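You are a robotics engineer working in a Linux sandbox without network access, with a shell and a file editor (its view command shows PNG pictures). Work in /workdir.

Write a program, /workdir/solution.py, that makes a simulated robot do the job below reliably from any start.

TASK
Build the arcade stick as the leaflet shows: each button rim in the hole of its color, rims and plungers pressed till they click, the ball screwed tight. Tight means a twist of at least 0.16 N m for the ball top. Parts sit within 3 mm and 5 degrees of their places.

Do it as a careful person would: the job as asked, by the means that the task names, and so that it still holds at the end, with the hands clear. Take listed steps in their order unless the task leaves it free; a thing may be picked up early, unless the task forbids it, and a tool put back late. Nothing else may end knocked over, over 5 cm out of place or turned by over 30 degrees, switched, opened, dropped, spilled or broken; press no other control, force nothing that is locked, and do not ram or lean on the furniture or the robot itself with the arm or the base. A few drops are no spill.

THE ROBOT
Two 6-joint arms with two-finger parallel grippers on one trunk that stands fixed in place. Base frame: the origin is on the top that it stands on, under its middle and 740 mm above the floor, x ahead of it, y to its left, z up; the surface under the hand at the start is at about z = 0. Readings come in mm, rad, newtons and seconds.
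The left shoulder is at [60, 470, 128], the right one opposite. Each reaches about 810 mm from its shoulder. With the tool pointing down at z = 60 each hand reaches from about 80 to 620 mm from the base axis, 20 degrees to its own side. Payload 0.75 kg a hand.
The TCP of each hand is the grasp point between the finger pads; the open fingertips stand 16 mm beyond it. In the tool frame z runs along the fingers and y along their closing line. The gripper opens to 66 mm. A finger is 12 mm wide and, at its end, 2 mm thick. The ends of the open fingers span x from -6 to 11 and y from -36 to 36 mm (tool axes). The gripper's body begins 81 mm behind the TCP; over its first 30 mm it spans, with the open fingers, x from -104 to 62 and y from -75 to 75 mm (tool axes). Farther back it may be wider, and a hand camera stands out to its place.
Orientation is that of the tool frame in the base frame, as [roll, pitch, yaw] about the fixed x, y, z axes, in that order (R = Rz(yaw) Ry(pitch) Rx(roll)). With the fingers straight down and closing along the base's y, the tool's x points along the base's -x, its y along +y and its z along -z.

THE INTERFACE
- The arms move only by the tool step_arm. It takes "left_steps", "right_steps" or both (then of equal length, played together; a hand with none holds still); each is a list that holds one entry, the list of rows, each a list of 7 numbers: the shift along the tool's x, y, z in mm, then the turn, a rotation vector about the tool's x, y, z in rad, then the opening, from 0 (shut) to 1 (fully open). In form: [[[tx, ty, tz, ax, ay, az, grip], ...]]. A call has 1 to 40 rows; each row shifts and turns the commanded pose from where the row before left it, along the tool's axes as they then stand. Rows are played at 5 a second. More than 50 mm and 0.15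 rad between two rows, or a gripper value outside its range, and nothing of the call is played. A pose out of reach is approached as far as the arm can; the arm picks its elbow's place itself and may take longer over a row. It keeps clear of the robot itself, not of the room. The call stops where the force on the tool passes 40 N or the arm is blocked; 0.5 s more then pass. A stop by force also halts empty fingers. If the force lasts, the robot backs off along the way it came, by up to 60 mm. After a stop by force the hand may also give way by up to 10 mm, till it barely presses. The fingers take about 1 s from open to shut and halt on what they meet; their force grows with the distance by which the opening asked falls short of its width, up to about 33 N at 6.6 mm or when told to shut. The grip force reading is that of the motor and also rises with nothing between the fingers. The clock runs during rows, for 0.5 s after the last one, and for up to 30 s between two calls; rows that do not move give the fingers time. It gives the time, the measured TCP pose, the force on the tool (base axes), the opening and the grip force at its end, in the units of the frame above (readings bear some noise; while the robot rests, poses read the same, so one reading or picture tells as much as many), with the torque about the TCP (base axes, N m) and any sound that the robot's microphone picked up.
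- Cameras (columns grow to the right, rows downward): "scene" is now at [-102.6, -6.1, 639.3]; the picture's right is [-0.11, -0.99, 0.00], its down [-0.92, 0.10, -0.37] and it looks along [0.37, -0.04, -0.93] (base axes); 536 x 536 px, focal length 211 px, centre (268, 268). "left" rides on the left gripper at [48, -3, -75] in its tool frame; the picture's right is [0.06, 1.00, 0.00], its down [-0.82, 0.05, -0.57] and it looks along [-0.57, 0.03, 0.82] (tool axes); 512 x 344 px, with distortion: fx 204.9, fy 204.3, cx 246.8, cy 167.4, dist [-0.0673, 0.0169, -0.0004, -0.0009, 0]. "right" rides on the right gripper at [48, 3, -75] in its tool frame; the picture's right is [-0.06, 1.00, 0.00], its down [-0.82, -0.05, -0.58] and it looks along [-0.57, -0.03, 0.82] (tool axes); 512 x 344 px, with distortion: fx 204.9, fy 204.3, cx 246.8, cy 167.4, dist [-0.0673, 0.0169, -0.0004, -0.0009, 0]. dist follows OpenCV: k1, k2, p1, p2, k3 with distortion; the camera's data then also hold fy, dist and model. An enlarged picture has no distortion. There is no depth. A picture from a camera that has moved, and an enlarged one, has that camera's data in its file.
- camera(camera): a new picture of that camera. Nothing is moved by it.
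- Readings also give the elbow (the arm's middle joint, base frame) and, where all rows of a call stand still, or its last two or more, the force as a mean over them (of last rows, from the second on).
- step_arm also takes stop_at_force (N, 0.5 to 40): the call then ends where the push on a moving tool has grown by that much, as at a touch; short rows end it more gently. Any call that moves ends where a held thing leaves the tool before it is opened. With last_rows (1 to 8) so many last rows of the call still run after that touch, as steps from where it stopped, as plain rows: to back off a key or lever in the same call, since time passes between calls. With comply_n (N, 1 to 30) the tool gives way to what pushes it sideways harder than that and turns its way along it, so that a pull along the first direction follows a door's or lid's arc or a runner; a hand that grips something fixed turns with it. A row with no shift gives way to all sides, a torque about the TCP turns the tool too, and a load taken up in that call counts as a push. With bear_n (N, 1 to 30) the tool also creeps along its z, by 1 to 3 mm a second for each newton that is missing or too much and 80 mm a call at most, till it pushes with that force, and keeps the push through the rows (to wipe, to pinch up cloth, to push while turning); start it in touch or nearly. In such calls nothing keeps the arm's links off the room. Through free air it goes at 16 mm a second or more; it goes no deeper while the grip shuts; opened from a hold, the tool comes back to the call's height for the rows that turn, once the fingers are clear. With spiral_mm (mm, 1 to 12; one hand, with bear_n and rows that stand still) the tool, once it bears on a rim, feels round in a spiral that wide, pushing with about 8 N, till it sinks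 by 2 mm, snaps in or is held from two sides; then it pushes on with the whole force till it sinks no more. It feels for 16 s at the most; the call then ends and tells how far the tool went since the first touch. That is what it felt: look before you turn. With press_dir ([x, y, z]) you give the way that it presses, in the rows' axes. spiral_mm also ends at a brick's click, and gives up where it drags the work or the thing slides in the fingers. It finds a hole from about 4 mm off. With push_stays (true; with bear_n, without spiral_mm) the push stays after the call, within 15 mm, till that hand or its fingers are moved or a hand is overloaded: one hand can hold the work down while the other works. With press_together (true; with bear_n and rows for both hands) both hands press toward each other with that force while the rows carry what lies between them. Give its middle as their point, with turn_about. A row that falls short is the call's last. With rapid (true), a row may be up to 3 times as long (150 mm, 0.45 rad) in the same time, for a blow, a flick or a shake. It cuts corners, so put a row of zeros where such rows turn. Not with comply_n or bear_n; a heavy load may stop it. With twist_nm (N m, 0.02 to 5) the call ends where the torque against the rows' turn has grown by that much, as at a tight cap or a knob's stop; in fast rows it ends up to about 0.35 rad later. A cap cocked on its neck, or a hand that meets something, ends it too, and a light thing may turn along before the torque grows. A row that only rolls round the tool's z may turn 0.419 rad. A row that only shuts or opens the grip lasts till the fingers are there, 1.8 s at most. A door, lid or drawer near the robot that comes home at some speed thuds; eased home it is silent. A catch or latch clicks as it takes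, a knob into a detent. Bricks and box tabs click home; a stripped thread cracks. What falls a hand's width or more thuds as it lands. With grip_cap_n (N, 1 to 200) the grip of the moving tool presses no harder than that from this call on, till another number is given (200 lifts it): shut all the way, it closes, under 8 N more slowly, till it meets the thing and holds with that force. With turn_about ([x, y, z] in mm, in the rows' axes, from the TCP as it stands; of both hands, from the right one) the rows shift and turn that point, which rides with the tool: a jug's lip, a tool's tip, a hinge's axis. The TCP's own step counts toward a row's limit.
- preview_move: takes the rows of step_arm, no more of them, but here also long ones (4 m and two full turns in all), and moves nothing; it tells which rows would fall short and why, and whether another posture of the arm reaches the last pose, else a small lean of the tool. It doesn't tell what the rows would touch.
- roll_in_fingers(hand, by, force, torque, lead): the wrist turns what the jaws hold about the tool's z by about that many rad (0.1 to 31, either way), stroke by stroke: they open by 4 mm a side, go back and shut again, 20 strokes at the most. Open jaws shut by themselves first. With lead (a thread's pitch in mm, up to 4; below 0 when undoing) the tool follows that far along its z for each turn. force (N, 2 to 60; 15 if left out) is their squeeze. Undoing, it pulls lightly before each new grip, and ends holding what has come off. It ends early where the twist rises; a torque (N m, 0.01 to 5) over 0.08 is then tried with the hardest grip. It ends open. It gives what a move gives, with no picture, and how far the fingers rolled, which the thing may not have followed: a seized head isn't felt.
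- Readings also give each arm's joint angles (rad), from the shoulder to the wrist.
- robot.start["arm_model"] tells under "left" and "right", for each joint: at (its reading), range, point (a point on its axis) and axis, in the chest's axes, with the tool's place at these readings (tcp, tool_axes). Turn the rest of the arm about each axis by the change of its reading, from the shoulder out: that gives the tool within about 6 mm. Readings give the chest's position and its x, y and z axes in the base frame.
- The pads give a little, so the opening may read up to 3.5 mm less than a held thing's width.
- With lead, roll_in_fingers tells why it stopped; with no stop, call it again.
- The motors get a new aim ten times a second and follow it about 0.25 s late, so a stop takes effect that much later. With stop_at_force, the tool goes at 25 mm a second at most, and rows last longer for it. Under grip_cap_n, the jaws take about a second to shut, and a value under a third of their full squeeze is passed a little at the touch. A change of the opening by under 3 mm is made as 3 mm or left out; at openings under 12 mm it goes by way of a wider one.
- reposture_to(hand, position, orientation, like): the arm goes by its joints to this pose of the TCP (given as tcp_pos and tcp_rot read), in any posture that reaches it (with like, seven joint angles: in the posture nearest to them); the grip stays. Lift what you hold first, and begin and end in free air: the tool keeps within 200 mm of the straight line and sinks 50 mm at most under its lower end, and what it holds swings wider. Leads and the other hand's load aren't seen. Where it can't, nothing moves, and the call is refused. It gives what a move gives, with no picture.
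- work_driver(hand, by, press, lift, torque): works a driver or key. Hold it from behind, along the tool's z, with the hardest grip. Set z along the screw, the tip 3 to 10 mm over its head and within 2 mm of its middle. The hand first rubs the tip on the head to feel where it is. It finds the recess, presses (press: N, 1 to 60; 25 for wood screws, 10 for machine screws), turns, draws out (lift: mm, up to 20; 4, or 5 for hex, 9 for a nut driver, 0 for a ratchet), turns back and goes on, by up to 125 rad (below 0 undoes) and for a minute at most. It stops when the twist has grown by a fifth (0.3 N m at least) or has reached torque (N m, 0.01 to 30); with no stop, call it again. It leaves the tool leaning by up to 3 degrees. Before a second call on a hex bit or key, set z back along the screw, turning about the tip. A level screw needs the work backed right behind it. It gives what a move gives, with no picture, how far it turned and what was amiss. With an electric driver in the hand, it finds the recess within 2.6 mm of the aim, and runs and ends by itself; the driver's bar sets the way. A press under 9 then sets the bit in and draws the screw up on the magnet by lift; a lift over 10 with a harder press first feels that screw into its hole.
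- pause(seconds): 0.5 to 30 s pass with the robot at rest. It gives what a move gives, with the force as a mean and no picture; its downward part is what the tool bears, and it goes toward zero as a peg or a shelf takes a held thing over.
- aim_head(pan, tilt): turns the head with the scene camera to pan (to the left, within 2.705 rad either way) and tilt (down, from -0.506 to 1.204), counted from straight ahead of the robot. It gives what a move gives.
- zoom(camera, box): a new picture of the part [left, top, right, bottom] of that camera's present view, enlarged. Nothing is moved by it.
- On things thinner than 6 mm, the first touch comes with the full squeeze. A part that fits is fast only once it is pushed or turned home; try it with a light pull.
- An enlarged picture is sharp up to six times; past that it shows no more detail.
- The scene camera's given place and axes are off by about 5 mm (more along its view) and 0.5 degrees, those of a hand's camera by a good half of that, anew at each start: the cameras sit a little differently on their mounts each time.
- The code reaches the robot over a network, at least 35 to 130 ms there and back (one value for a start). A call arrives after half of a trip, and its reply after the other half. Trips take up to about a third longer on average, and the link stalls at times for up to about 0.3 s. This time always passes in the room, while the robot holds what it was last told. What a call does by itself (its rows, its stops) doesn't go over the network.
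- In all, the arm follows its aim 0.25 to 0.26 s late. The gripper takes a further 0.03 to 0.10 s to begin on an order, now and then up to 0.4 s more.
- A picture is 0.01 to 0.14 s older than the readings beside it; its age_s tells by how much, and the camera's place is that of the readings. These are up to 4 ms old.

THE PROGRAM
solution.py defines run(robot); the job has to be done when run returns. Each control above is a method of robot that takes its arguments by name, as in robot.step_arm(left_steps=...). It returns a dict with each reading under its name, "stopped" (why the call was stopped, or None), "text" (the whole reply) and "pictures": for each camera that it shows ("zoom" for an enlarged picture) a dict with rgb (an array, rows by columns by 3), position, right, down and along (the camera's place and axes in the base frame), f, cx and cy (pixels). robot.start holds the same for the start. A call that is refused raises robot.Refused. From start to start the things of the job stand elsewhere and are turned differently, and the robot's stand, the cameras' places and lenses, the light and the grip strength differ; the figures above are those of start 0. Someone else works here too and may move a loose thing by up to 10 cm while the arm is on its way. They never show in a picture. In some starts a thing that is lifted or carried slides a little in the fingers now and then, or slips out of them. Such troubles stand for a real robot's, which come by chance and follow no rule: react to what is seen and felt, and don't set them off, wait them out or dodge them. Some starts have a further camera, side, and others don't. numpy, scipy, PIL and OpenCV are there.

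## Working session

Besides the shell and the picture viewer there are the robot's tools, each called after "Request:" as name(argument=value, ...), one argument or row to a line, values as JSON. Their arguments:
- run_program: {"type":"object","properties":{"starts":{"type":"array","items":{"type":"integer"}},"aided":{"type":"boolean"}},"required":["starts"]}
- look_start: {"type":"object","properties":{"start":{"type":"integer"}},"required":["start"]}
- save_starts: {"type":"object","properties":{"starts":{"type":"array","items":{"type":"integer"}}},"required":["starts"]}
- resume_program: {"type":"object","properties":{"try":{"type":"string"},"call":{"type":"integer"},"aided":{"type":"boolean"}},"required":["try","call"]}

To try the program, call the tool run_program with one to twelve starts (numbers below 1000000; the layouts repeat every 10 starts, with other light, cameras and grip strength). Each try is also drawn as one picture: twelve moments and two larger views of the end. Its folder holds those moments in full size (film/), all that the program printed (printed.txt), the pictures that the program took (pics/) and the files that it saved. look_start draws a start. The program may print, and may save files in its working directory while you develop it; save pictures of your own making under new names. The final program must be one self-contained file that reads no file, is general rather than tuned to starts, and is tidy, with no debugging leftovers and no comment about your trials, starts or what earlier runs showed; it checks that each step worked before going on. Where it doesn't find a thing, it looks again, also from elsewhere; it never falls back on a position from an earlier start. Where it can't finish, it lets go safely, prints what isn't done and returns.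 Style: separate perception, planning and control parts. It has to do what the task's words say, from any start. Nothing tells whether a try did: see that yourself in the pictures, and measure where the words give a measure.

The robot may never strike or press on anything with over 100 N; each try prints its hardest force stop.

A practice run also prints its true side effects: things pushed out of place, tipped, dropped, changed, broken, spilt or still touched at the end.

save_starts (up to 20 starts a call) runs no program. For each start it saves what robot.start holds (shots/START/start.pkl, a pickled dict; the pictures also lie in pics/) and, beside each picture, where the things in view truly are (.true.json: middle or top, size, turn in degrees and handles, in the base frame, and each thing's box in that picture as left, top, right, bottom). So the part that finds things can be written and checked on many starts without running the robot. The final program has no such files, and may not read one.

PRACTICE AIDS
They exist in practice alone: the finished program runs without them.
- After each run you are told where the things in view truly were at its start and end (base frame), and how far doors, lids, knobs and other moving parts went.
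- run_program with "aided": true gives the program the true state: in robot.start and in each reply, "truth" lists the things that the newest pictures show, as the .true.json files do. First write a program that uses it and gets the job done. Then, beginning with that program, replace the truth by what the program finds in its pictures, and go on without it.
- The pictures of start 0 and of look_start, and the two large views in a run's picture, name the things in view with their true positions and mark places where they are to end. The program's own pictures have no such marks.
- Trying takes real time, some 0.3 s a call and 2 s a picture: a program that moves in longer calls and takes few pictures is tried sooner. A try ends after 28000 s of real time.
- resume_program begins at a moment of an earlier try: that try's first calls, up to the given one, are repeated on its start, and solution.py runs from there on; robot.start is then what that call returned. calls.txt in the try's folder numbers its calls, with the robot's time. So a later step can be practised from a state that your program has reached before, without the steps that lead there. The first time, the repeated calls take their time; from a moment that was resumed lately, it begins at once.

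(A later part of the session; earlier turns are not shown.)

View /workdir/a.png

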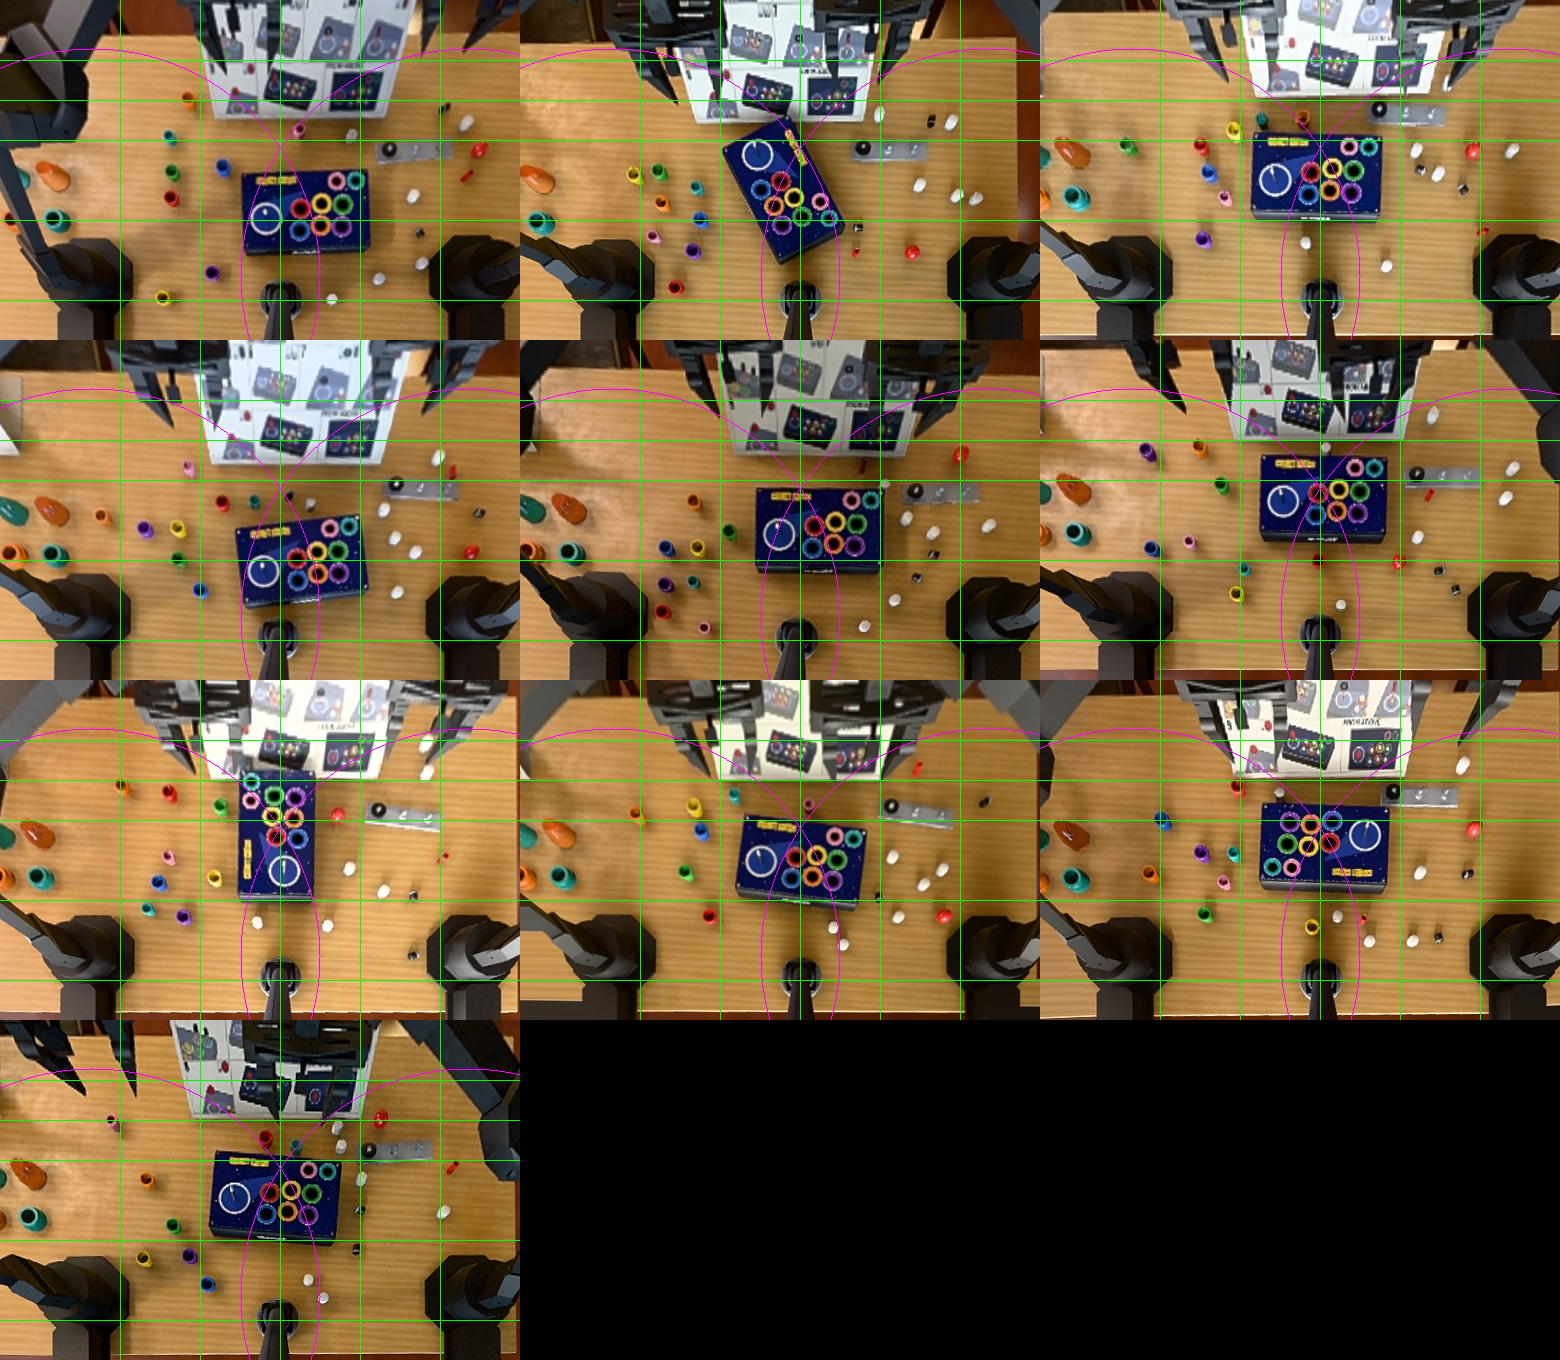

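```bash
cd /workdir && ls && cat src/a_head.py src/b_kit.py src/c_view.py
```

```text
__pycache__
a.png
b.png
build.sh
cal.pkl
core.py
dev.py
fit1.pkl
fit1.py
m0.png
m1.png
montage.py
offl.py
pics
runs
shots
solution.py
src
start0
t_cal.py
t_cal2.py
t_case.py
t_fing.py
t_fing2.py
t_shape.py
tile.py
"""Builds the arcade stick kit: rims, plungers, dust cover, sleeve and ball.

Lengths are in mm, angles in rad.  A pose is a 4 x 4 matrix.  The "world" is the base frame
as the case anchors it: each hand learns from its own pictures of the case how its true pose
differs from its readings.  The file has four parts: the kit, perception, planning, control.
"""
from dataclasses import dataclass, field

import cv2
import numpy as np
from scipy.optimize import least_squares
from scipy.spatial.transform import Rotation

UP = np.array([0.0, 0.0, 1.0])


def unit(v):
    return np.asarray(v, float) / np.linalg.norm(v)


def turn(vector):
    return cv2.Rodrigues(np.asarray(vector, float))[0]


def turn_vector(matrix):
    return Rotation.from_matrix(matrix).as_rotvec()


def pose(position=(0, 0, 0), axes=np.eye(3)):
    result = np.eye(4)
    result[:3, :3], result[:3, 3] = axes, position
    return result


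def inverse(frame):
    return pose(-frame[:3, :3].T @ frame[:3, 3], frame[:3, :3].T)


def apply(frame, points):
    return np.asarray(points, float) @ frame[:3, :3].T + frame[:3, 3]


def nudge(frame, change):
    """The pose shifted by change[:3] and turned about its own origin by change[3:]."""
    return pose(frame[:3, 3] + change[:3], turn(change[3:]) @ frame[:3, :3])


def difference(frame, other):
    """The change that nudges the other pose onto this one."""
    return np.r_[frame[:3, 3] - other[:3, 3], turn_vector(frame[:3, :3] @ other[:3, :3].T)]


def wrap(angle):
    return (angle + np.pi) % (2 * np.pi) - np.pi


def heading(angle):
    return np.array([np.cos(angle), np.sin(angle), 0.0])


def azimuth(v):
    return float(np.arctan2(v[1], v[0]))


# ----------------------------------------------------------------------------------------------
# The kit.  The case's frame lies in the middle of its top, x toward the buttons, z up.
# ----------------------------------------------------------------------------------------------

CASE_TOP = 50.0
CASE_HALF = np.array([149.0, 91.0])
HOLES = {"teal": (112, 62), "pink": (68, 62), "green": (80, 8), "yellow": (32, 12),
         "red": (-16, 2), "purple": (76, -42), "orange": (28, -38), "blue": (-20, -48)}
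SMALL = ("teal", "pink")
SHAFT = np.array([-97.0, -18.0, 0.0])
HUES = {"teal": 174, "pink": 340, "green": 118, "yellow": 50, "red": 3, "purple": 277,
        "orange": 27, "blue": 216}
# The white circles printed on the top: middle, radius, width of the line.
CIRCLES = [(xy, 19.0 if name in SMALL else 22.0, 1.2) for name, xy in HOLES.items()]
CIRCLES.append((SHAFT[:2], 34.5, 5.0))


# ----------------------------------------------------------------------------------------------
# Perception
# ----------------------------------------------------------------------------------------------

class View:
    """A picture, its lens, and the best known pose of its camera."""

    def __init__(self, picture):
        self.rgb = np.asarray(picture["rgb"])[..., :3].astype(np.float32)
        self.size = np.array(self.rgb.shape[1::-1])
        self.focal = np.array([picture["f"], picture.get("fy") or picture["f"]], float)
        self.centre = np.array([picture["cx"], picture["cy"]], float)
        self.lens = np.array(picture["dist"], float) if "dist" in picture else np.zeros(5)
        axes = np.column_stack([picture[k] for k in ("right", "down", "along")])
        self.camera = pose(picture["position"], Rotation.from_matrix(axes).as_matrix())

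    def project(self, points):
        """Pixels of the points; those behind or far beside the camera land off the picture."""
        local = apply(inverse(self.camera), points)
        xy = local[..., :2] / np.maximum(local[..., 2:], 1e-3)
        x, y = np.moveaxis(np.clip(xy, -2.5, 2.5), -1, 0)
        k1, k2, p1, p2 = self.lens[:4]
        rr = x * x + y * y
        grow = 1 + k1 * rr + k2 * rr * rr
        xy = np.stack([x * grow + 2 * p1 * x * y + p2 * (rr + 2 * x * x),
                       y * grow + p1 * (rr + 2 * y * y) + 2 * p2 * x * y], -1)
        return self.centre + self.focal * xy

    def rays(self, pixels):
        """Directions in the world in which the pixels look."""
        xy = (np.asarray(pixels, float).reshape(-1, 1, 2) - self.centre) / self.focal
        xy = cv2.undistortPointsIter(xy, np.eye(3), self.lens, None, None, (3, 20, 1e-7))[:, 0]
        return np.column_stack([xy, np.ones(len(xy))]) @ self.camera[:3, :3].T

    def on_level(self, pixels, height):
        rays = self.rays(pixels)
        return self.camera[:3, 3] + rays * ((height - self.camera[2, 3]) / rays[:, 2:])

    def shows(self, pixels, border=1):
        return np.all((pixels > border) & (pixels < self.size - border), axis=-1)

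    def sample(self, pixels, image=None):
        grid = (pixels - 0.5).astype(np.float32)
        return cv2.remap(self.rgb if image is None else image, grid, None, cv2.INTER_LINEAR,
                         borderMode=cv2.BORDER_REPLICATE)

    def scale(self, point):
        """Pixels to the mm at a point."""
        return self.focal[0] / max(apply(inverse(self.camera), point)[2], 1.0)


def hue_sat_val(rgb):
    return cv2.split(cv2.cvtColor(rgb.astype(np.float32) / 255, cv2.COLOR_RGB2HSV))


def ramp(x, low, high):
    return np.clip((x - low) / (high - low), 0, 1)


def hue_gap(hue, other):
    return np.abs((hue - other + 180) % 360 - 180)


def ring_kernel(inner, outer):
    span = np.arange(-int(outer) - 1, int(outer) + 2)
    radius = np.hypot(*np.meshgrid(span, span))
    kernel = ramp(radius, inner - 0.5, inner + 0.5) * ramp(radius, outer + 0.5, outer - 0.5)
    return (kernel / kernel.sum()).astype(np.float32)


def search_case(view, middle, reach, yaws):
    """Coarse pose of the case from its colored rings, and how many rings speak for it."""
    cell, pad = 2.0, 75
    count = int(reach / cell) + pad
    xs, ys = np.meshgrid(*[middle[i] + cell * np.arange(-count, count + 1) for i in (0, 1)])
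    pixels = view.project(np.stack([xs, ys, np.full_like(xs, CASE_TOP)], -1))
    hue, sat, val = hue_sat_val(view.sample(pixels) * view.shows(pixels)[..., None])
    votes = {}
    for name, own in HUES.items():
        member = ramp(hue_gap(hue, own), 30, 12) * ramp(sat, 0.1, 0.3) * ramp(val, 0.15, 0.35)
        radius = 19 if name in SMALL else 22
        ring = cv2.filter2D(member, -1, ring_kernel((radius - 6) / cell, (radius - 1) / cell))
        around = cv2.filter2D(member, -1, ring_kernel((radius + 1) / cell, (radius + 6) / cell))
        votes[name] = np.maximum(ring - around, 0)
    best, side = (-1.0, None), 2 * (count - pad) + 1
    for yaw in yaws:
        axes, total = turn(UP * yaw), 0
        for name, xy in HOLES.items():
            col, row = pad + np.round(axes[:2, :2] @ xy / cell).astype(int)
            total = total + votes[name][row:row + side, col:col + side]
        row, col = np.unravel_index(np.argmax(total), total.shape)
        if total[row, col] > best[0]:
            at = row + pad, col + pad
            best = float(total[row, col]), pose([xs[at], ys[at], CASE_TOP], axes)
    return best[1], best[0]


def peak_of(scores):
    """For each row, the place of its highest score, to a fraction of a step."""
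    rows = np.arange(len(scores))
    at = np.clip(np.argmax(scores, axis=1), 1, scores.shape[1] - 2)
    before, top, after = (scores[rows, at + k] for k in (-1, 0, 1))
    inside = (top >= before) & (top >= after)
    bend = np.minimum(before - 2 * top + after, -1e-9)
    return at + np.clip(0.5 * (before - after) / bend, -0.5, 0.5), np.where(inside, top, -np.inf)


def trace_circles(view, case, slack):
    """Pixels on the printed white circles near where they should be, with each one's circle."""
    step = 0.1
    white = view.rgb.min(axis=2)
    found, owners = [], []
    for middle, radius, width in CIRCLES:
        angles = np.linspace(0, 2 * np.pi, int(radius * 2.5), endpoint=False)
        spokes = np.stack([np.cos(angles), np.sin(angles), 0 * angles], -1)
        flank = int((width / 2 + 1.3) / step)
        reach = int(slack / step) + flank + 8
        offsets = step * np.arange(-reach, reach + 1)
        origin = np.r_[middle, 0]
        pixels = view.project(apply(case, origin + spokes[:, None] * (radius + offsets)[:, None]))
        seen = view.shows(pixels).all(axis=1)
        if seen.sum() < 5:
            continue
        profile = view.sample(pixels[seen], white)
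        line = cv2.blur(profile, (int(width / step) | 1, 1))[:, flank + 8:-flank - 8]
        ground = cv2.blur(profile, (11, 1))
        sides = np.maximum(ground[:, 8:-2 * flank - 8], ground[:, 2 * flank + 8:-8])
        at, _ = peak_of(line)
        index = np.arange(len(at)), np.round(at).astype(int)
        good = (line - sides)[index] > np.maximum(10, 0.15 * line[index])
        good &= (at > 1) & (at < line.shape[1] - 2)
        radii = radius + offsets[flank + 8] + step * at[good]
        found.append(view.project(apply(case, origin + spokes[seen][good] * radii[:, None])))
        owners.append(np.tile(np.r_[middle, radius], (good.sum(), 1)))
    if not found:
        return np.zeros((0, 2)), np.zeros((0, 3))
    return np.concatenate(found), np.concatenate(owners)


def fit_case(view, guess, shift=3.0, tilt=0.02, slacks=(3.5, 2.0, 1.0)):
    """The case's pose as the view sees it, and the number of points that lie on its circles.

    Shift and tilt tell how far off the guess is likely to be."""
    eye = view.camera[:3, 3]
    spread = np.r_[[shift] * 3, [tilt] * 3]
    case, change, fitting = guess, np.zeros(6), 0
    grain = max(0.06, 0.15 / view.scale(guess[:3, 3]))

    def moved(change):
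        return pose(eye + change[:3], turn(change[3:])) @ pose(-eye) @ guess

    for slack in slacks:
        pixels, owners = trace_circles(view, case, slack)
        if len(pixels) < 25:
            return guess, 0
        rays = view.rays(pixels)

        def misses(change):
            back = inverse(moved(change))
            start, along = apply(back, eye), rays @ back[:3, :3].T
            hits = start[:2] - along[:, :2] * (start[2] / along[:, 2:])
            return np.linalg.norm(hits - owners[:, :2], axis=1) - owners[:, 2]

        soft = max(slack / 5, 1.5 * grain)
        change = robust_fit(misses, change, spread, soft, 3 * grain)
        case = moved(change)
        fitting = int(np.sum(np.abs(misses(change)) < 3.5 * grain))
    return case, fitting


def robust_fit(misses, start, spread, soft, noise, rounds=6):
    """Least squares that heeds misses beyond soft ever less; spread is a prior around zero."""
    x = np.array(start, float)
    for _ in range(rounds):
        now = misses(x)
        slopes = np.column_stack([(misses(x + 1e-3 * step) - now) / 1e-3
                                  for step in np.diag(spread)])
        weighted = slopes.T / (1 + (now / soft) ** 2) / noise ** 2
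        x -= spread * np.linalg.solve(weighted @ slopes + np.eye(len(x)),
                                      weighted @ now + x / spread)
    return x
```

```bash
cd /workdir && cat src/d_outline.py dev.py offl.py build.sh tile.py
```

```text
def across(axis):
    """Two unit vectors at right angles to the axis and to each other."""
    first = unit(np.cross(axis, np.eye(3)[np.argmin(np.abs(axis))]))
    return first, np.cross(axis, first)


def upright(foot, axis=UP):
    """The pose of a round part from the middle of its foot and its axis."""
    axis = unit(axis)
    return pose(foot, np.column_stack([*across(axis), axis]))


def circle(radius, height, count=48):
    angles = np.linspace(0, 2 * np.pi, count, endpoint=False)
    return np.stack([radius * np.cos(angles), radius * np.sin(angles), 0 * angles + height], -1)


def hull_of(view, frame, piece):
    """Corners of a convex piece's silhouette: in the part's frame, and in pixels."""
    points = np.concatenate([circle(r, h) for r, h in piece])
    pixels = view.project(apply(frame, points))
    order = cv2.convexHull(pixels.astype(np.float32), returnPoints=False)[:, 0]
    return points[order], pixels[order]


def within(hull, pixels, margin=0.0):
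    contour = hull.astype(np.float32)
    return np.array([cv2.pointPolygonTest(contour, (float(u), float(v)), True) > margin
                     for u, v in pixels], bool)


def along_loop(points, pixels, count):
    """Evenly spaced points on a closed line, with the line's normals in the picture."""
    points, pixels = np.vstack([points, points[:1]]), np.vstack([pixels, pixels[:1]])
    sides = np.diff(pixels, axis=0)
    lengths = np.maximum(np.linalg.norm(sides, axis=1), 1e-9)
    run = np.r_[0, np.cumsum(lengths)]
    stations = (np.arange(count) + 0.5) * run[-1] / count
    side = np.searchsorted(run, stations) - 1
    share = ((stations - run[side]) / lengths[side])[:, None]
    return (points[side] * (1 - share) + points[side + 1] * share,
            sides[side][:, ::-1] * [1, -1] / lengths[side, None])


def outline(view, shape, frame):
    """Points of the part (in its own frame) on the edges that the view should show; normals."""
    hulls = [hull_of(view, frame, piece) for piece in shape.pieces]
    points, normals = [], []
    for k, (corners, pixels) in enumerate(hulls):
        spots, sides = along_loop(corners, pixels, 72)
        keep = np.ones(len(spots), bool)
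        for _, other in hulls[:k] + hulls[k + 1:]:
            keep &= ~within(other, view.project(apply(frame, spots)))
        points.append(spots[keep])
        normals.append(sides[keep])
    eye = apply(inverse(frame), view.camera[:3, 3])
    for radius, height, face in shape.creases:
        ring = circle(radius, height)
        spots, sides = along_loop(ring, view.project(apply(frame, ring)), 36)
        facing = np.column_stack([face[0] * spots[:, :2] / radius, np.full(len(spots), face[1])])
        sight = eye - spots
        keep = np.sum(facing * sight, axis=1) > 0.2 * np.linalg.norm(sight, axis=1)
        points.append(spots[keep])
        normals.append(sides[keep])
    return np.concatenate(points), np.concatenate(normals)


class Edges:
    """The color steps in a view."""

    def __init__(self, view, blur=1.0):
        self.view = view
        smooth = cv2.GaussianBlur(16 * np.sqrt(view.rgb + 8), (0, 0), blur)
        self.du = cv2.Sobel(smooth, cv2.CV_32F, 1, 0) * (blur / 8)
        self.dv = cv2.Sobel(smooth, cv2.CV_32F, 0, 1) * (blur / 8)

    def strength(self, pixels, normals):
        """How strongly the color steps across, and not along, a line with these normals."""
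        du, dv = self.view.sample(pixels, self.du), self.view.sample(pixels, self.dv)
        nu, nv = normals[:, 0, None, None], normals[:, 1, None, None]
        step = np.linalg.norm(du * nu + dv * nv, axis=-1)
        step -= np.linalg.norm(du * nv - dv * nu, axis=-1)
        return np.maximum(step, 0) * self.view.shows(pixels)

    def best_shift(self, pixels, normals, reach):
        """The shift in the picture that lays most of these edge points on edges."""
        span = np.linspace(-reach, reach, 2 * int(min(reach, 22)) + 1)
        shifts = np.stack(np.meshgrid(span, span), -1).reshape(-1, 2)
        steps = self.strength(pixels[:, None] + shifts, normals)
        score = np.mean(steps / (steps + 4), axis=0)
        score *= 1 - 0.1 * np.sum(shifts ** 2, axis=1) / reach ** 2
        return shifts[np.argmax(score)]

    def nearest(self, pixels, normals, reach):
        """For each point, the pixel of the best edge along its normal, and if there is one."""
        offsets = np.linspace(-reach, reach, 4 * int(reach + 1) + 1)
        steps = self.strength(pixels[:, None] + normals[:, None] * offsets[:, None], normals)
        at, top = peak_of(steps * (1 - 0.5 * (offsets / reach) ** 2))
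        offset = np.interp(at, np.arange(len(offsets)), offsets)
        return pixels + normals * offset[:, None], top > 1.2


def fit_edges(view, trace, guess, freedom, reach):
    """Moves a pose till the edges of a thing lie on those in the view.

    trace(pose) gives the thing's edge points in its own frame and their normals in the picture.
    Each row of freedom is a likely change of the pose; reach is how far off it may be, in mm.
    Gives the pose and the share of the edge points that found their edge."""
    scale = view.scale(guess[:3, 3])
    freedom = np.array(freedom, float)
    x = np.zeros(len(freedom))
    points, normals = trace(guess)
    pixels = view.project(apply(guess, points))
    rough = Edges(view, max(1.0, reach * scale / 22))
    aims = pixels + rough.best_shift(pixels, normals, reach * scale)
    edges, found = Edges(view), np.ones(len(points), bool)

    def misses(x):
        now = view.project(apply(nudge(guess, x @ freedom), points[found]))
        return np.sum((now - aims[found]) * normals[found], axis=1)

    noise = max(0.25 * scale, 0.6)
    x = robust_fit(misses, x, np.ones(len(x)), reach * scale, noise)
    for slack in (1.8, 1.2, 0.8, 0.6):
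        frame = nudge(guess, x @ freedom)
        points, normals = trace(frame)
        search = max(slack * scale, 2.0)
        aims, found = edges.nearest(view.project(apply(frame, points)), normals, search)
        if found.sum() < 10:
            return guess, 0.0
        x = robust_fit(misses, x, np.ones(len(x)), search / 4, noise, rounds=4)
    return nudge(guess, x @ freedom), float(np.sum(np.abs(misses(x)) < 1.2 * noise) / len(points))
import numpy as np, cv2, os, sys, time, pickle
from scipy.spatial.transform import Rotation as Rot
np.set_printoptions(suppress=True,precision=2,linewidth=170)
class Log:
    def __init__(s,robot):
        s.r=robot; s.n=0; s.start=robot.start; s.last=dict(robot.start); s.f=open('log.pkl','wb'); s.Refused=robot.Refused
        s.dump('start',{},robot.start)
    def dump(s,name,kw,r):
        d={k:v for k,v in r.items() if k!='pictures'}
        d['pictures']={c:{k:v for k,v in p.items() if k!='rgb'} for c,p in r.get('pictures',{}).items()}
        pickle.dump(dict(n=s.n,name=name,kw=kw,r=d,state={k:v for k,v in s.last.items() if k not in('pictures','arm_model','text','truth')},wall=time.time()),s.f); s.f.flush()
    def __getattr__(s,name):
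        fn=getattr(s.r,name)
        def g(**kw):
            r=fn(**kw); s.n+=1
            s.last.update({k:v for k,v in r.items() if k!='pictures'})
            s.dump(name,kw,r); return r
        return g
def load(d):
    out=[]
    with open(d+'/log.pkl','rb') as f:
        while True:
            try: out.append(pickle.load(f))
            except EOFError: return out
def down(yaw=0,lean=0,roll=0):
    # yaw: azimuth of camera look direction; lean>0: fingers point along the look direction
    return Rot.from_euler('z',yaw).as_matrix()@Rot.from_euler('y',-lean).as_matrix()@Rot.from_euler('x',roll).as_matrix()@np.diag([-1.,1,-1])
class Arm:
    def __init__(s,r,side):
        s.r=r; s.side=side; s.p,s.R=s.read(); s.g=s.r.last[side+'_gripper_width']/66
        s.g=min(1,s.g)
    def read(s):
        l=s.r.last
        return np.array(l[s.side+'_tcp_pos'],float),Rot.from_euler('xyz',l[s.side+'_tcp_rot']).as_matrix()
    def rows(s,p,R,step=30,turn=0.12,n=None):
        p=np.array(p,float); w=Rot.from_matrix(s.R.T@R).as_rotvec()
        if n is None: n=int(max(1,np.ceil(np.linalg.norm(p-s.p)/step),np.ceil(np.linalg.norm(w)/turn)))
        rows=[]; Rc=s.R
        for i in range(n):
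            rows.append([*map(float,Rc.T@(p-s.p)/n),*map(float,w/n),float(s.g)]); Rc=Rc@Rot.from_rotvec(w/n).as_matrix()
        s.p=p; s.R=R; return rows
    def go(s,p,R=None,step=30,turn=0.12,still=0,n=None,**kw):
        rows=s.rows(p,s.R if R is None else R,step,turn,n)+[[0,0,0,0,0,0,float(s.g)]]*still
        r=s.r.step_arm(**{s.side+'_steps':[rows]},**kw)
        q,Q=s.read()
        print(s.r.n,s.side,'cmd',s.p,'err',q-s.p,np.degrees(Rot.from_matrix(Q@s.R.T).as_rotvec()),'F',r[s.side+'_ft_force'],'w',r[s.side+'_gripper_width'],r['stopped'] or '',extra(r))
        return r
    def grip(s,g,n=1,**kw):
        s.g=g
        return s.go(s.p,n=n,**kw)
def extra(r):
    return ' | '.join(l for l in r['text'].split('\n') if not l.startswith(('time','left_','right_','chest','head pan','left joints allow','right joints allow','truth')))[:600]
def proj(p,P):
    d=np.array(P,float)-p['position']
    return np.array([p['cx']+p['f']*d@p['right']/(d@p['along']),p['cy']+p['f']*d@p['down']/(d@p['along'])])
import numpy as np, cv2, json, glob, pickle, os
from scipy.spatial.transform import Rotation as Rot
from dev import load
np.set_printoptions(suppress=True,precision=2,linewidth=170)
def loadpic(f):
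    p=json.load(open(f[:-4]+'.json')); p={k:(np.array(v,float) if isinstance(v,list) else v) for k,v in p.items()}
    p['rgb']=cv2.imread(f)[:,:,::-1].copy(); return p
def pics(d):
    "log entries that have pictures, with their files"
    l=[e for e in load(d) if e['n']>0 and e['r']['pictures']]
    fs=[f for f in sorted(glob.glob(d+'/pics/*.png'),key=lambda f:int(os.path.basename(f).split('_')[0])) if not os.path.basename(f).startswith('000_')]
    assert len(l)==len(fs),(len(l),len(fs))
    return list(zip(l,fs))
def tool(e,side):
    s=e['state']; T=np.eye(4); T[:3,3]=s[side+'_tcp_pos']; T[:3,:3]=Rot.from_euler('xyz',s[side+'_tcp_rot']).as_matrix(); return T
#!/bin/bash
cd /workdir; cat src/[a-y]_*.py > core.py
import sys,cv2,numpy as np,glob
# usage: tile.py out cols scale files...
out=sys.argv[1]; cols=int(sys.argv[2]); sc=float(sys.argv[3]); fs=sys.argv[4:]
ims=[]
for f in fs:
    im=cv2.imread(f); im=cv2.resize(im,None,fx=sc,fy=sc,interpolation=cv2.INTER_AREA if sc<1 else cv2.INTER_CUBIC)
    cv2.putText(im,f.split('/')[-1][:-4],(3,14),0,0.45,(0,255,0),1); ims.append(im)
h=max(i.shape[0] for i in ims); w=max(i.shape[1] for i in ims)
rows=(len(ims)+cols-1)//cols
M=np.zeros((rows*h,cols*w,3),np.uint8)
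for k,i in enumerate(ims): M[k//cols*h:k//cols*h+i.shape[0],k%cols*w:k%cols*w+i.shape[1]]=i
cv2.imwrite(out,M)
```

```bash
cd /workdir && cat t_cal2.py t_shape.py t_fing2.py solution.py; ls runs runs/008_start4 start0/pics shots/0 shots/0/pics
```

```text
from core import *
from offl import *
D=pickle.load(open('cal.pkl','rb'))
def chain(m,q,chest=np.array([0,0,128.])):
    T=np.eye(4); ax=[];pt=[]
    for i in (0,1,3,4,5,6):
        a=unit(m['axis'][i]); p=np.array(m['point'][i])+chest
        ax.append(T[:3,:3]@a); pt.append(apply(T,p))
        R=turn(a*(q[i]-m['at'][i])); T=T@pose(p-R@p,R)
    return T@pose(np.array(m['tcp'])+chest,Rotation.from_matrix(np.array(m['tool_axes']).T).as_matrix()),np.array(ax),np.array(pt)
for s,obs in D.items():
  am=load(f'runs/007_start{s}')[0]['r']['arm_model']
  for side in ('left','right'):
    O=[o for o in obs[:-2] if o['side']==side and o['n']>150]
    for o in O:
        F,o['ax'],o['pt']=chain(am[side],o['q']); o['fk']=difference(F,o['T'])
    for mode in ('j','j+sag','j+sag+tool','rot+shift'):
        def model(x,o):
            T=o['T'].copy(); ax,pt=o['ax'],o['pt']
            lever=np.cross(o['T'][:3,3]-pt,UP)/500
            dq=x[:6].copy()
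            if 'sag' in mode: dq=dq+x[15:21]*np.sum(lever*ax,1)
            if mode=='rot+shift':
                T=nudge(T,np.r_[0,0,0,dq@ax])
                dq2=x[15:21]; T=nudge(T,np.r_[dq2@np.cross(ax,o['T'][:3,3]-pt),0,0,0])
            else:
              for i in range(5,-1,-1):
                R=turn(ax[i]*dq[i]); T=pose(pt[i]-R@pt[i],R)@T
            T=nudge(T,np.r_[x[6:9],0,0,0])
            return T@pose(x[9:12],turn(x[12:15]))@inverse(o['T'])@o['cam0']
        sp=np.r_[[.05]*6,[5]*3,[10 if 'tool' in mode else 3]*3,[.03 if 'tool' in mode else .005]*3,[.02]*6]
        def res(x): return np.array([difference(o['true'],model(x,o)) for o in O])
        x=least_squares(lambda x:np.r_[(res(x)/[.7,.7,.5,.002,.002,.002]).ravel(),x/sp],np.zeros(21),x_scale=sp).x
        r=res(x); print(s,side,mode,len(O),r[:,:3].std(0),np.degrees(r[:,3:].std(0)),'|',np.degrees(x[:6]).round(1),x[6:12].round(1),np.degrees(x[12:]).round(1))
print(np.array([o['fk'] for o in O]).std(0))
from core import *
from offl import *
from types import SimpleNamespace as S
T=(0,1)
def rim(R,r,b): return S(pieces=[[(R,16),(R,22.8),(R-1.2,24)],[(r-2.5,0),(r,3),(r,16)]],creases=[(b,24,T)])
SH=dict(big=rim(16.5,14.3,13),small=rim(14,11.3,10.5),
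 white=S(pieces=[[(9.5,0),(11.5,2),(11.5,21),(10,23)]],creases=[(11.5,2.5,(1,0)),(11.5,5.5,(1,0))]),
 black=S(pieces=[[(7,0),(9,2),(9,21),(7.5,23)]],creases=[(9,2.5,(1,0)),(9,5.5,(1,0))]),
 sleeve=S(pieces=[[(6.5,0),(6.5,28)]],creases=[(5,28,T)]),
 cover=S(pieces=[[(18,0),(18,3)]],creases=[]),
 ball=S(pieces=[[(17.5*np.sin(a),14.5-17.5*np.cos(a)) for a in np.linspace(0.6,np.pi,20)]],creases=[]))
d='runs/006_start0/pics/'
items=[('003','big',(327,137,0),UP,(130,130)),('008','big',(327,137,0),UP,(279,158)),('013','small',(401,266,0),UP,(122,140)),('034','white',(402,-175,0),UP,(178,150)),('043','cover',(370,-267,13),UP,(177,150)),('063','sleeve',(303,-456,0),UP,(263,145)),('053','ball',(375,-475,0),UP,(150,125)),('077','black',(480,-420,9),None,(343,135)),('082','black',(168,-342,9),None,(290,140))]
def draw(v,sh,F,sc=2):
    im=cv2.resize(v.rgb.astype(np.uint8)[:,:,::-1],None,fx=sc,fy=sc,interpolation=cv2.INTER_CUBIC)
    p,n=outline(v,sh,F); px=v.project(apply(F,p))*sc
    for u in px: cv2.circle(im,(int(u[0]*4-2),int(u[1]*4-2)),4,(0,255,0),-1,cv2.LINE_AA,2)
    c=px.mean(0).astype(int); im=cv2.copyMakeBorder(im,260,260,260,260,0)
    return im[c[1]+10:c[1]+510,c[0]+10:c[0]+510]
if __name__=='__main__':
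  ims=[]
  for n,k,P,ax,px in items:
    v=View(loadpic(d+n+'_zoom.png')); sh=SH[k]; H=max(h for p in sh.pieces for r,h in p)
    if ax is None:
        mid=v.on_level([px],9)[0]; ft=v.on_level([{'077':(390,117),'082':(275,205)}[n]],9)[0]; ax=unit(mid-ft); F=upright(mid-ax*H/2,ax)
    else: F=upright(v.on_level([px],P[2]+H/2)[0]-UP*H/2)
    fr=np.diag([8,8,8,.06,.06,.06])
    for i in range(3): F,q=fit_edges(v,lambda f:outline(v,sh,f),F,fr,3)
    print(n,k,F[:3,3],F[:3,2],round(q,2)); ims.append(draw(v,sh,F))
  cv2.imwrite('a.png',np.vstack([np.hstack(ims[i:i+3]) for i in (0,3,6)]))
from core import *
from offl import *
from t_fing import corners,P
print('----')
L={}
for e,f in P[:3]:
    v=View(loadpic(f)); v.camera=inverse(tool(e,'left'))@v.camera; w=e['state']['left_gripper_width']
    v.camera[:3,:3]=turn(np.radians([-.2,.1,0]))@v.camera[:3,:3]
    g=cv2.GaussianBlur(v.rgb.max(2),(0,0),.7)
    for c,s in zip(corners(v),(-1,1)):
        tip=c[np.argmin(c[:,1]+.3*s*c[:,0])]
        cols=np.arange(15,80)*s+int(tip[0]); top=np.array([[u+.5,np.argmax(g[:,u]<85)] for u in cols])
        rows=np.arange(60,170)+int(tip[1]); 
        far=np.array([[ (256-np.argmax(g[r,255::-1]<85)) if s<0 else 256+np.argmax(g[r,256:]<85),r+.5] for r in rows])
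        for k,pts in (('top',top),('far',far)):
            r=v.rays(pts)*[1,s,1]; n=np.linalg.svd(r)[2][-1]; L.setdefault(k,[]).append(n)
for k,n in L.items():
    n=np.array(n); d=np.linalg.svd(n)[2][-1]; print(k,d/-d[2],n@d)
# top-down maps
ims=[]
for s in range(10):
    d=pickle.load(open(f'shots/{s if s!=6 else 16}/start.pkl','rb')); v=View(d['pictures']['scene'])
    ys,xs=np.meshgrid(np.arange(700,-600,-2.5),np.arange(750,-100,-2.5))
    im=v.sample(v.project(np.stack([xs,ys,0*xs],-1))).astype(np.uint8)[:,:,::-1].copy()
    for x in (0,200,400,500,600): cv2.line(im,(0,int((750-x)/2.5)),(600,int((750-x)/2.5)),(0,255,0),1)
    for y in (-400,-200,0,200,400): cv2.line(im,(int((700-y)/2.5),0),(int((700-y)/2.5),600),(0,255,0),1)
    for y in (470,-470): cv2.circle(im,(int((700-y)/2.5),int(690/2.5)),int(570/2.5),(255,0,255),1)
    ims.append(im)
ims+=[im*0]*2
cv2.imwrite('a.png',np.vstack([np.hstack(ims[i:i+3]) for i in (0,3,6,9)]))
import sys; sys.path.insert(0,'/workdir')
from dev import *
def run(robot):
    sys.stdout=open('out.txt','w')
    r=Log(robot); L=Arm(r,'left'); R=Arm(r,'right')
    L.go([380,380,150],down(-0.3))
    for g in (1,0.5,0.25,0):
        L.grip(g); r.zoom(camera='left',box=[150,60,350,194])
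    L.grip(1);r.zoom(camera='left',box=[130,95,216,153]); r.zoom(camera='left',box=[280,95,366,153])
    L.grip(0)
    L.go([380,380,45],still=1)
    L.go([380,380,5],step=5,stop_at_force=6)
    print(r.last['text'])
    L.go(L.p); L.go(L.p+[0,0,30]); L.go(L.p+[0,0,-15]); 
    L.go(L.p,n=10,bear_n=10); L.go(L.p); 
    L.go(L.p,n=10,bear_n=30); r.zoom(camera='left',box=[150,60,350,194]); L.go(L.p);  L.go(L.p+[0,0,30]); L.go(L.p+[0,0,-15])
    x=r.reposture_to(hand='left',position=[380,380,60],orientation=list(Rot.from_matrix(down(-0.3)).as_euler('xyz'))); print(x['text'])
    L.p=np.array([380,380,60.]); L.go(L.p); L.go([380,380,30],still=1)
    for z in (20,15,10,5,0,-5,-10,-15,-20,-30,-40):
        L.go([380,380,z],n=2,still=1)
        if z in(5,-15): r.zoom(camera='left',box=[150,60,350,194])
    L.go([380,380,100],still=1)
    L.go([380,380,60],still=1)
    sys.stdout.flush()
runs:
002_start1
003_start0
004_start3
004_start5
005_start0
006_start0
007_start15
007_start2
007_start4
008_start4

runs/008_start4:
calls.txt
film
film.png
log.pkl
out.txt
pics
printed.txt
solution.py

shots/0:
pics
start.pkl

shots/0/pics:
000_left.json
000_left.png
000_left.true.json
000_right.json
000_right.png
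000_right.true.json
000_scene.json
000_scene.png
000_scene.true.json

start0/pics:
000_left.json
000_left.png
000_right.json
000_right.png
000_scene.json
000_scene.png
```

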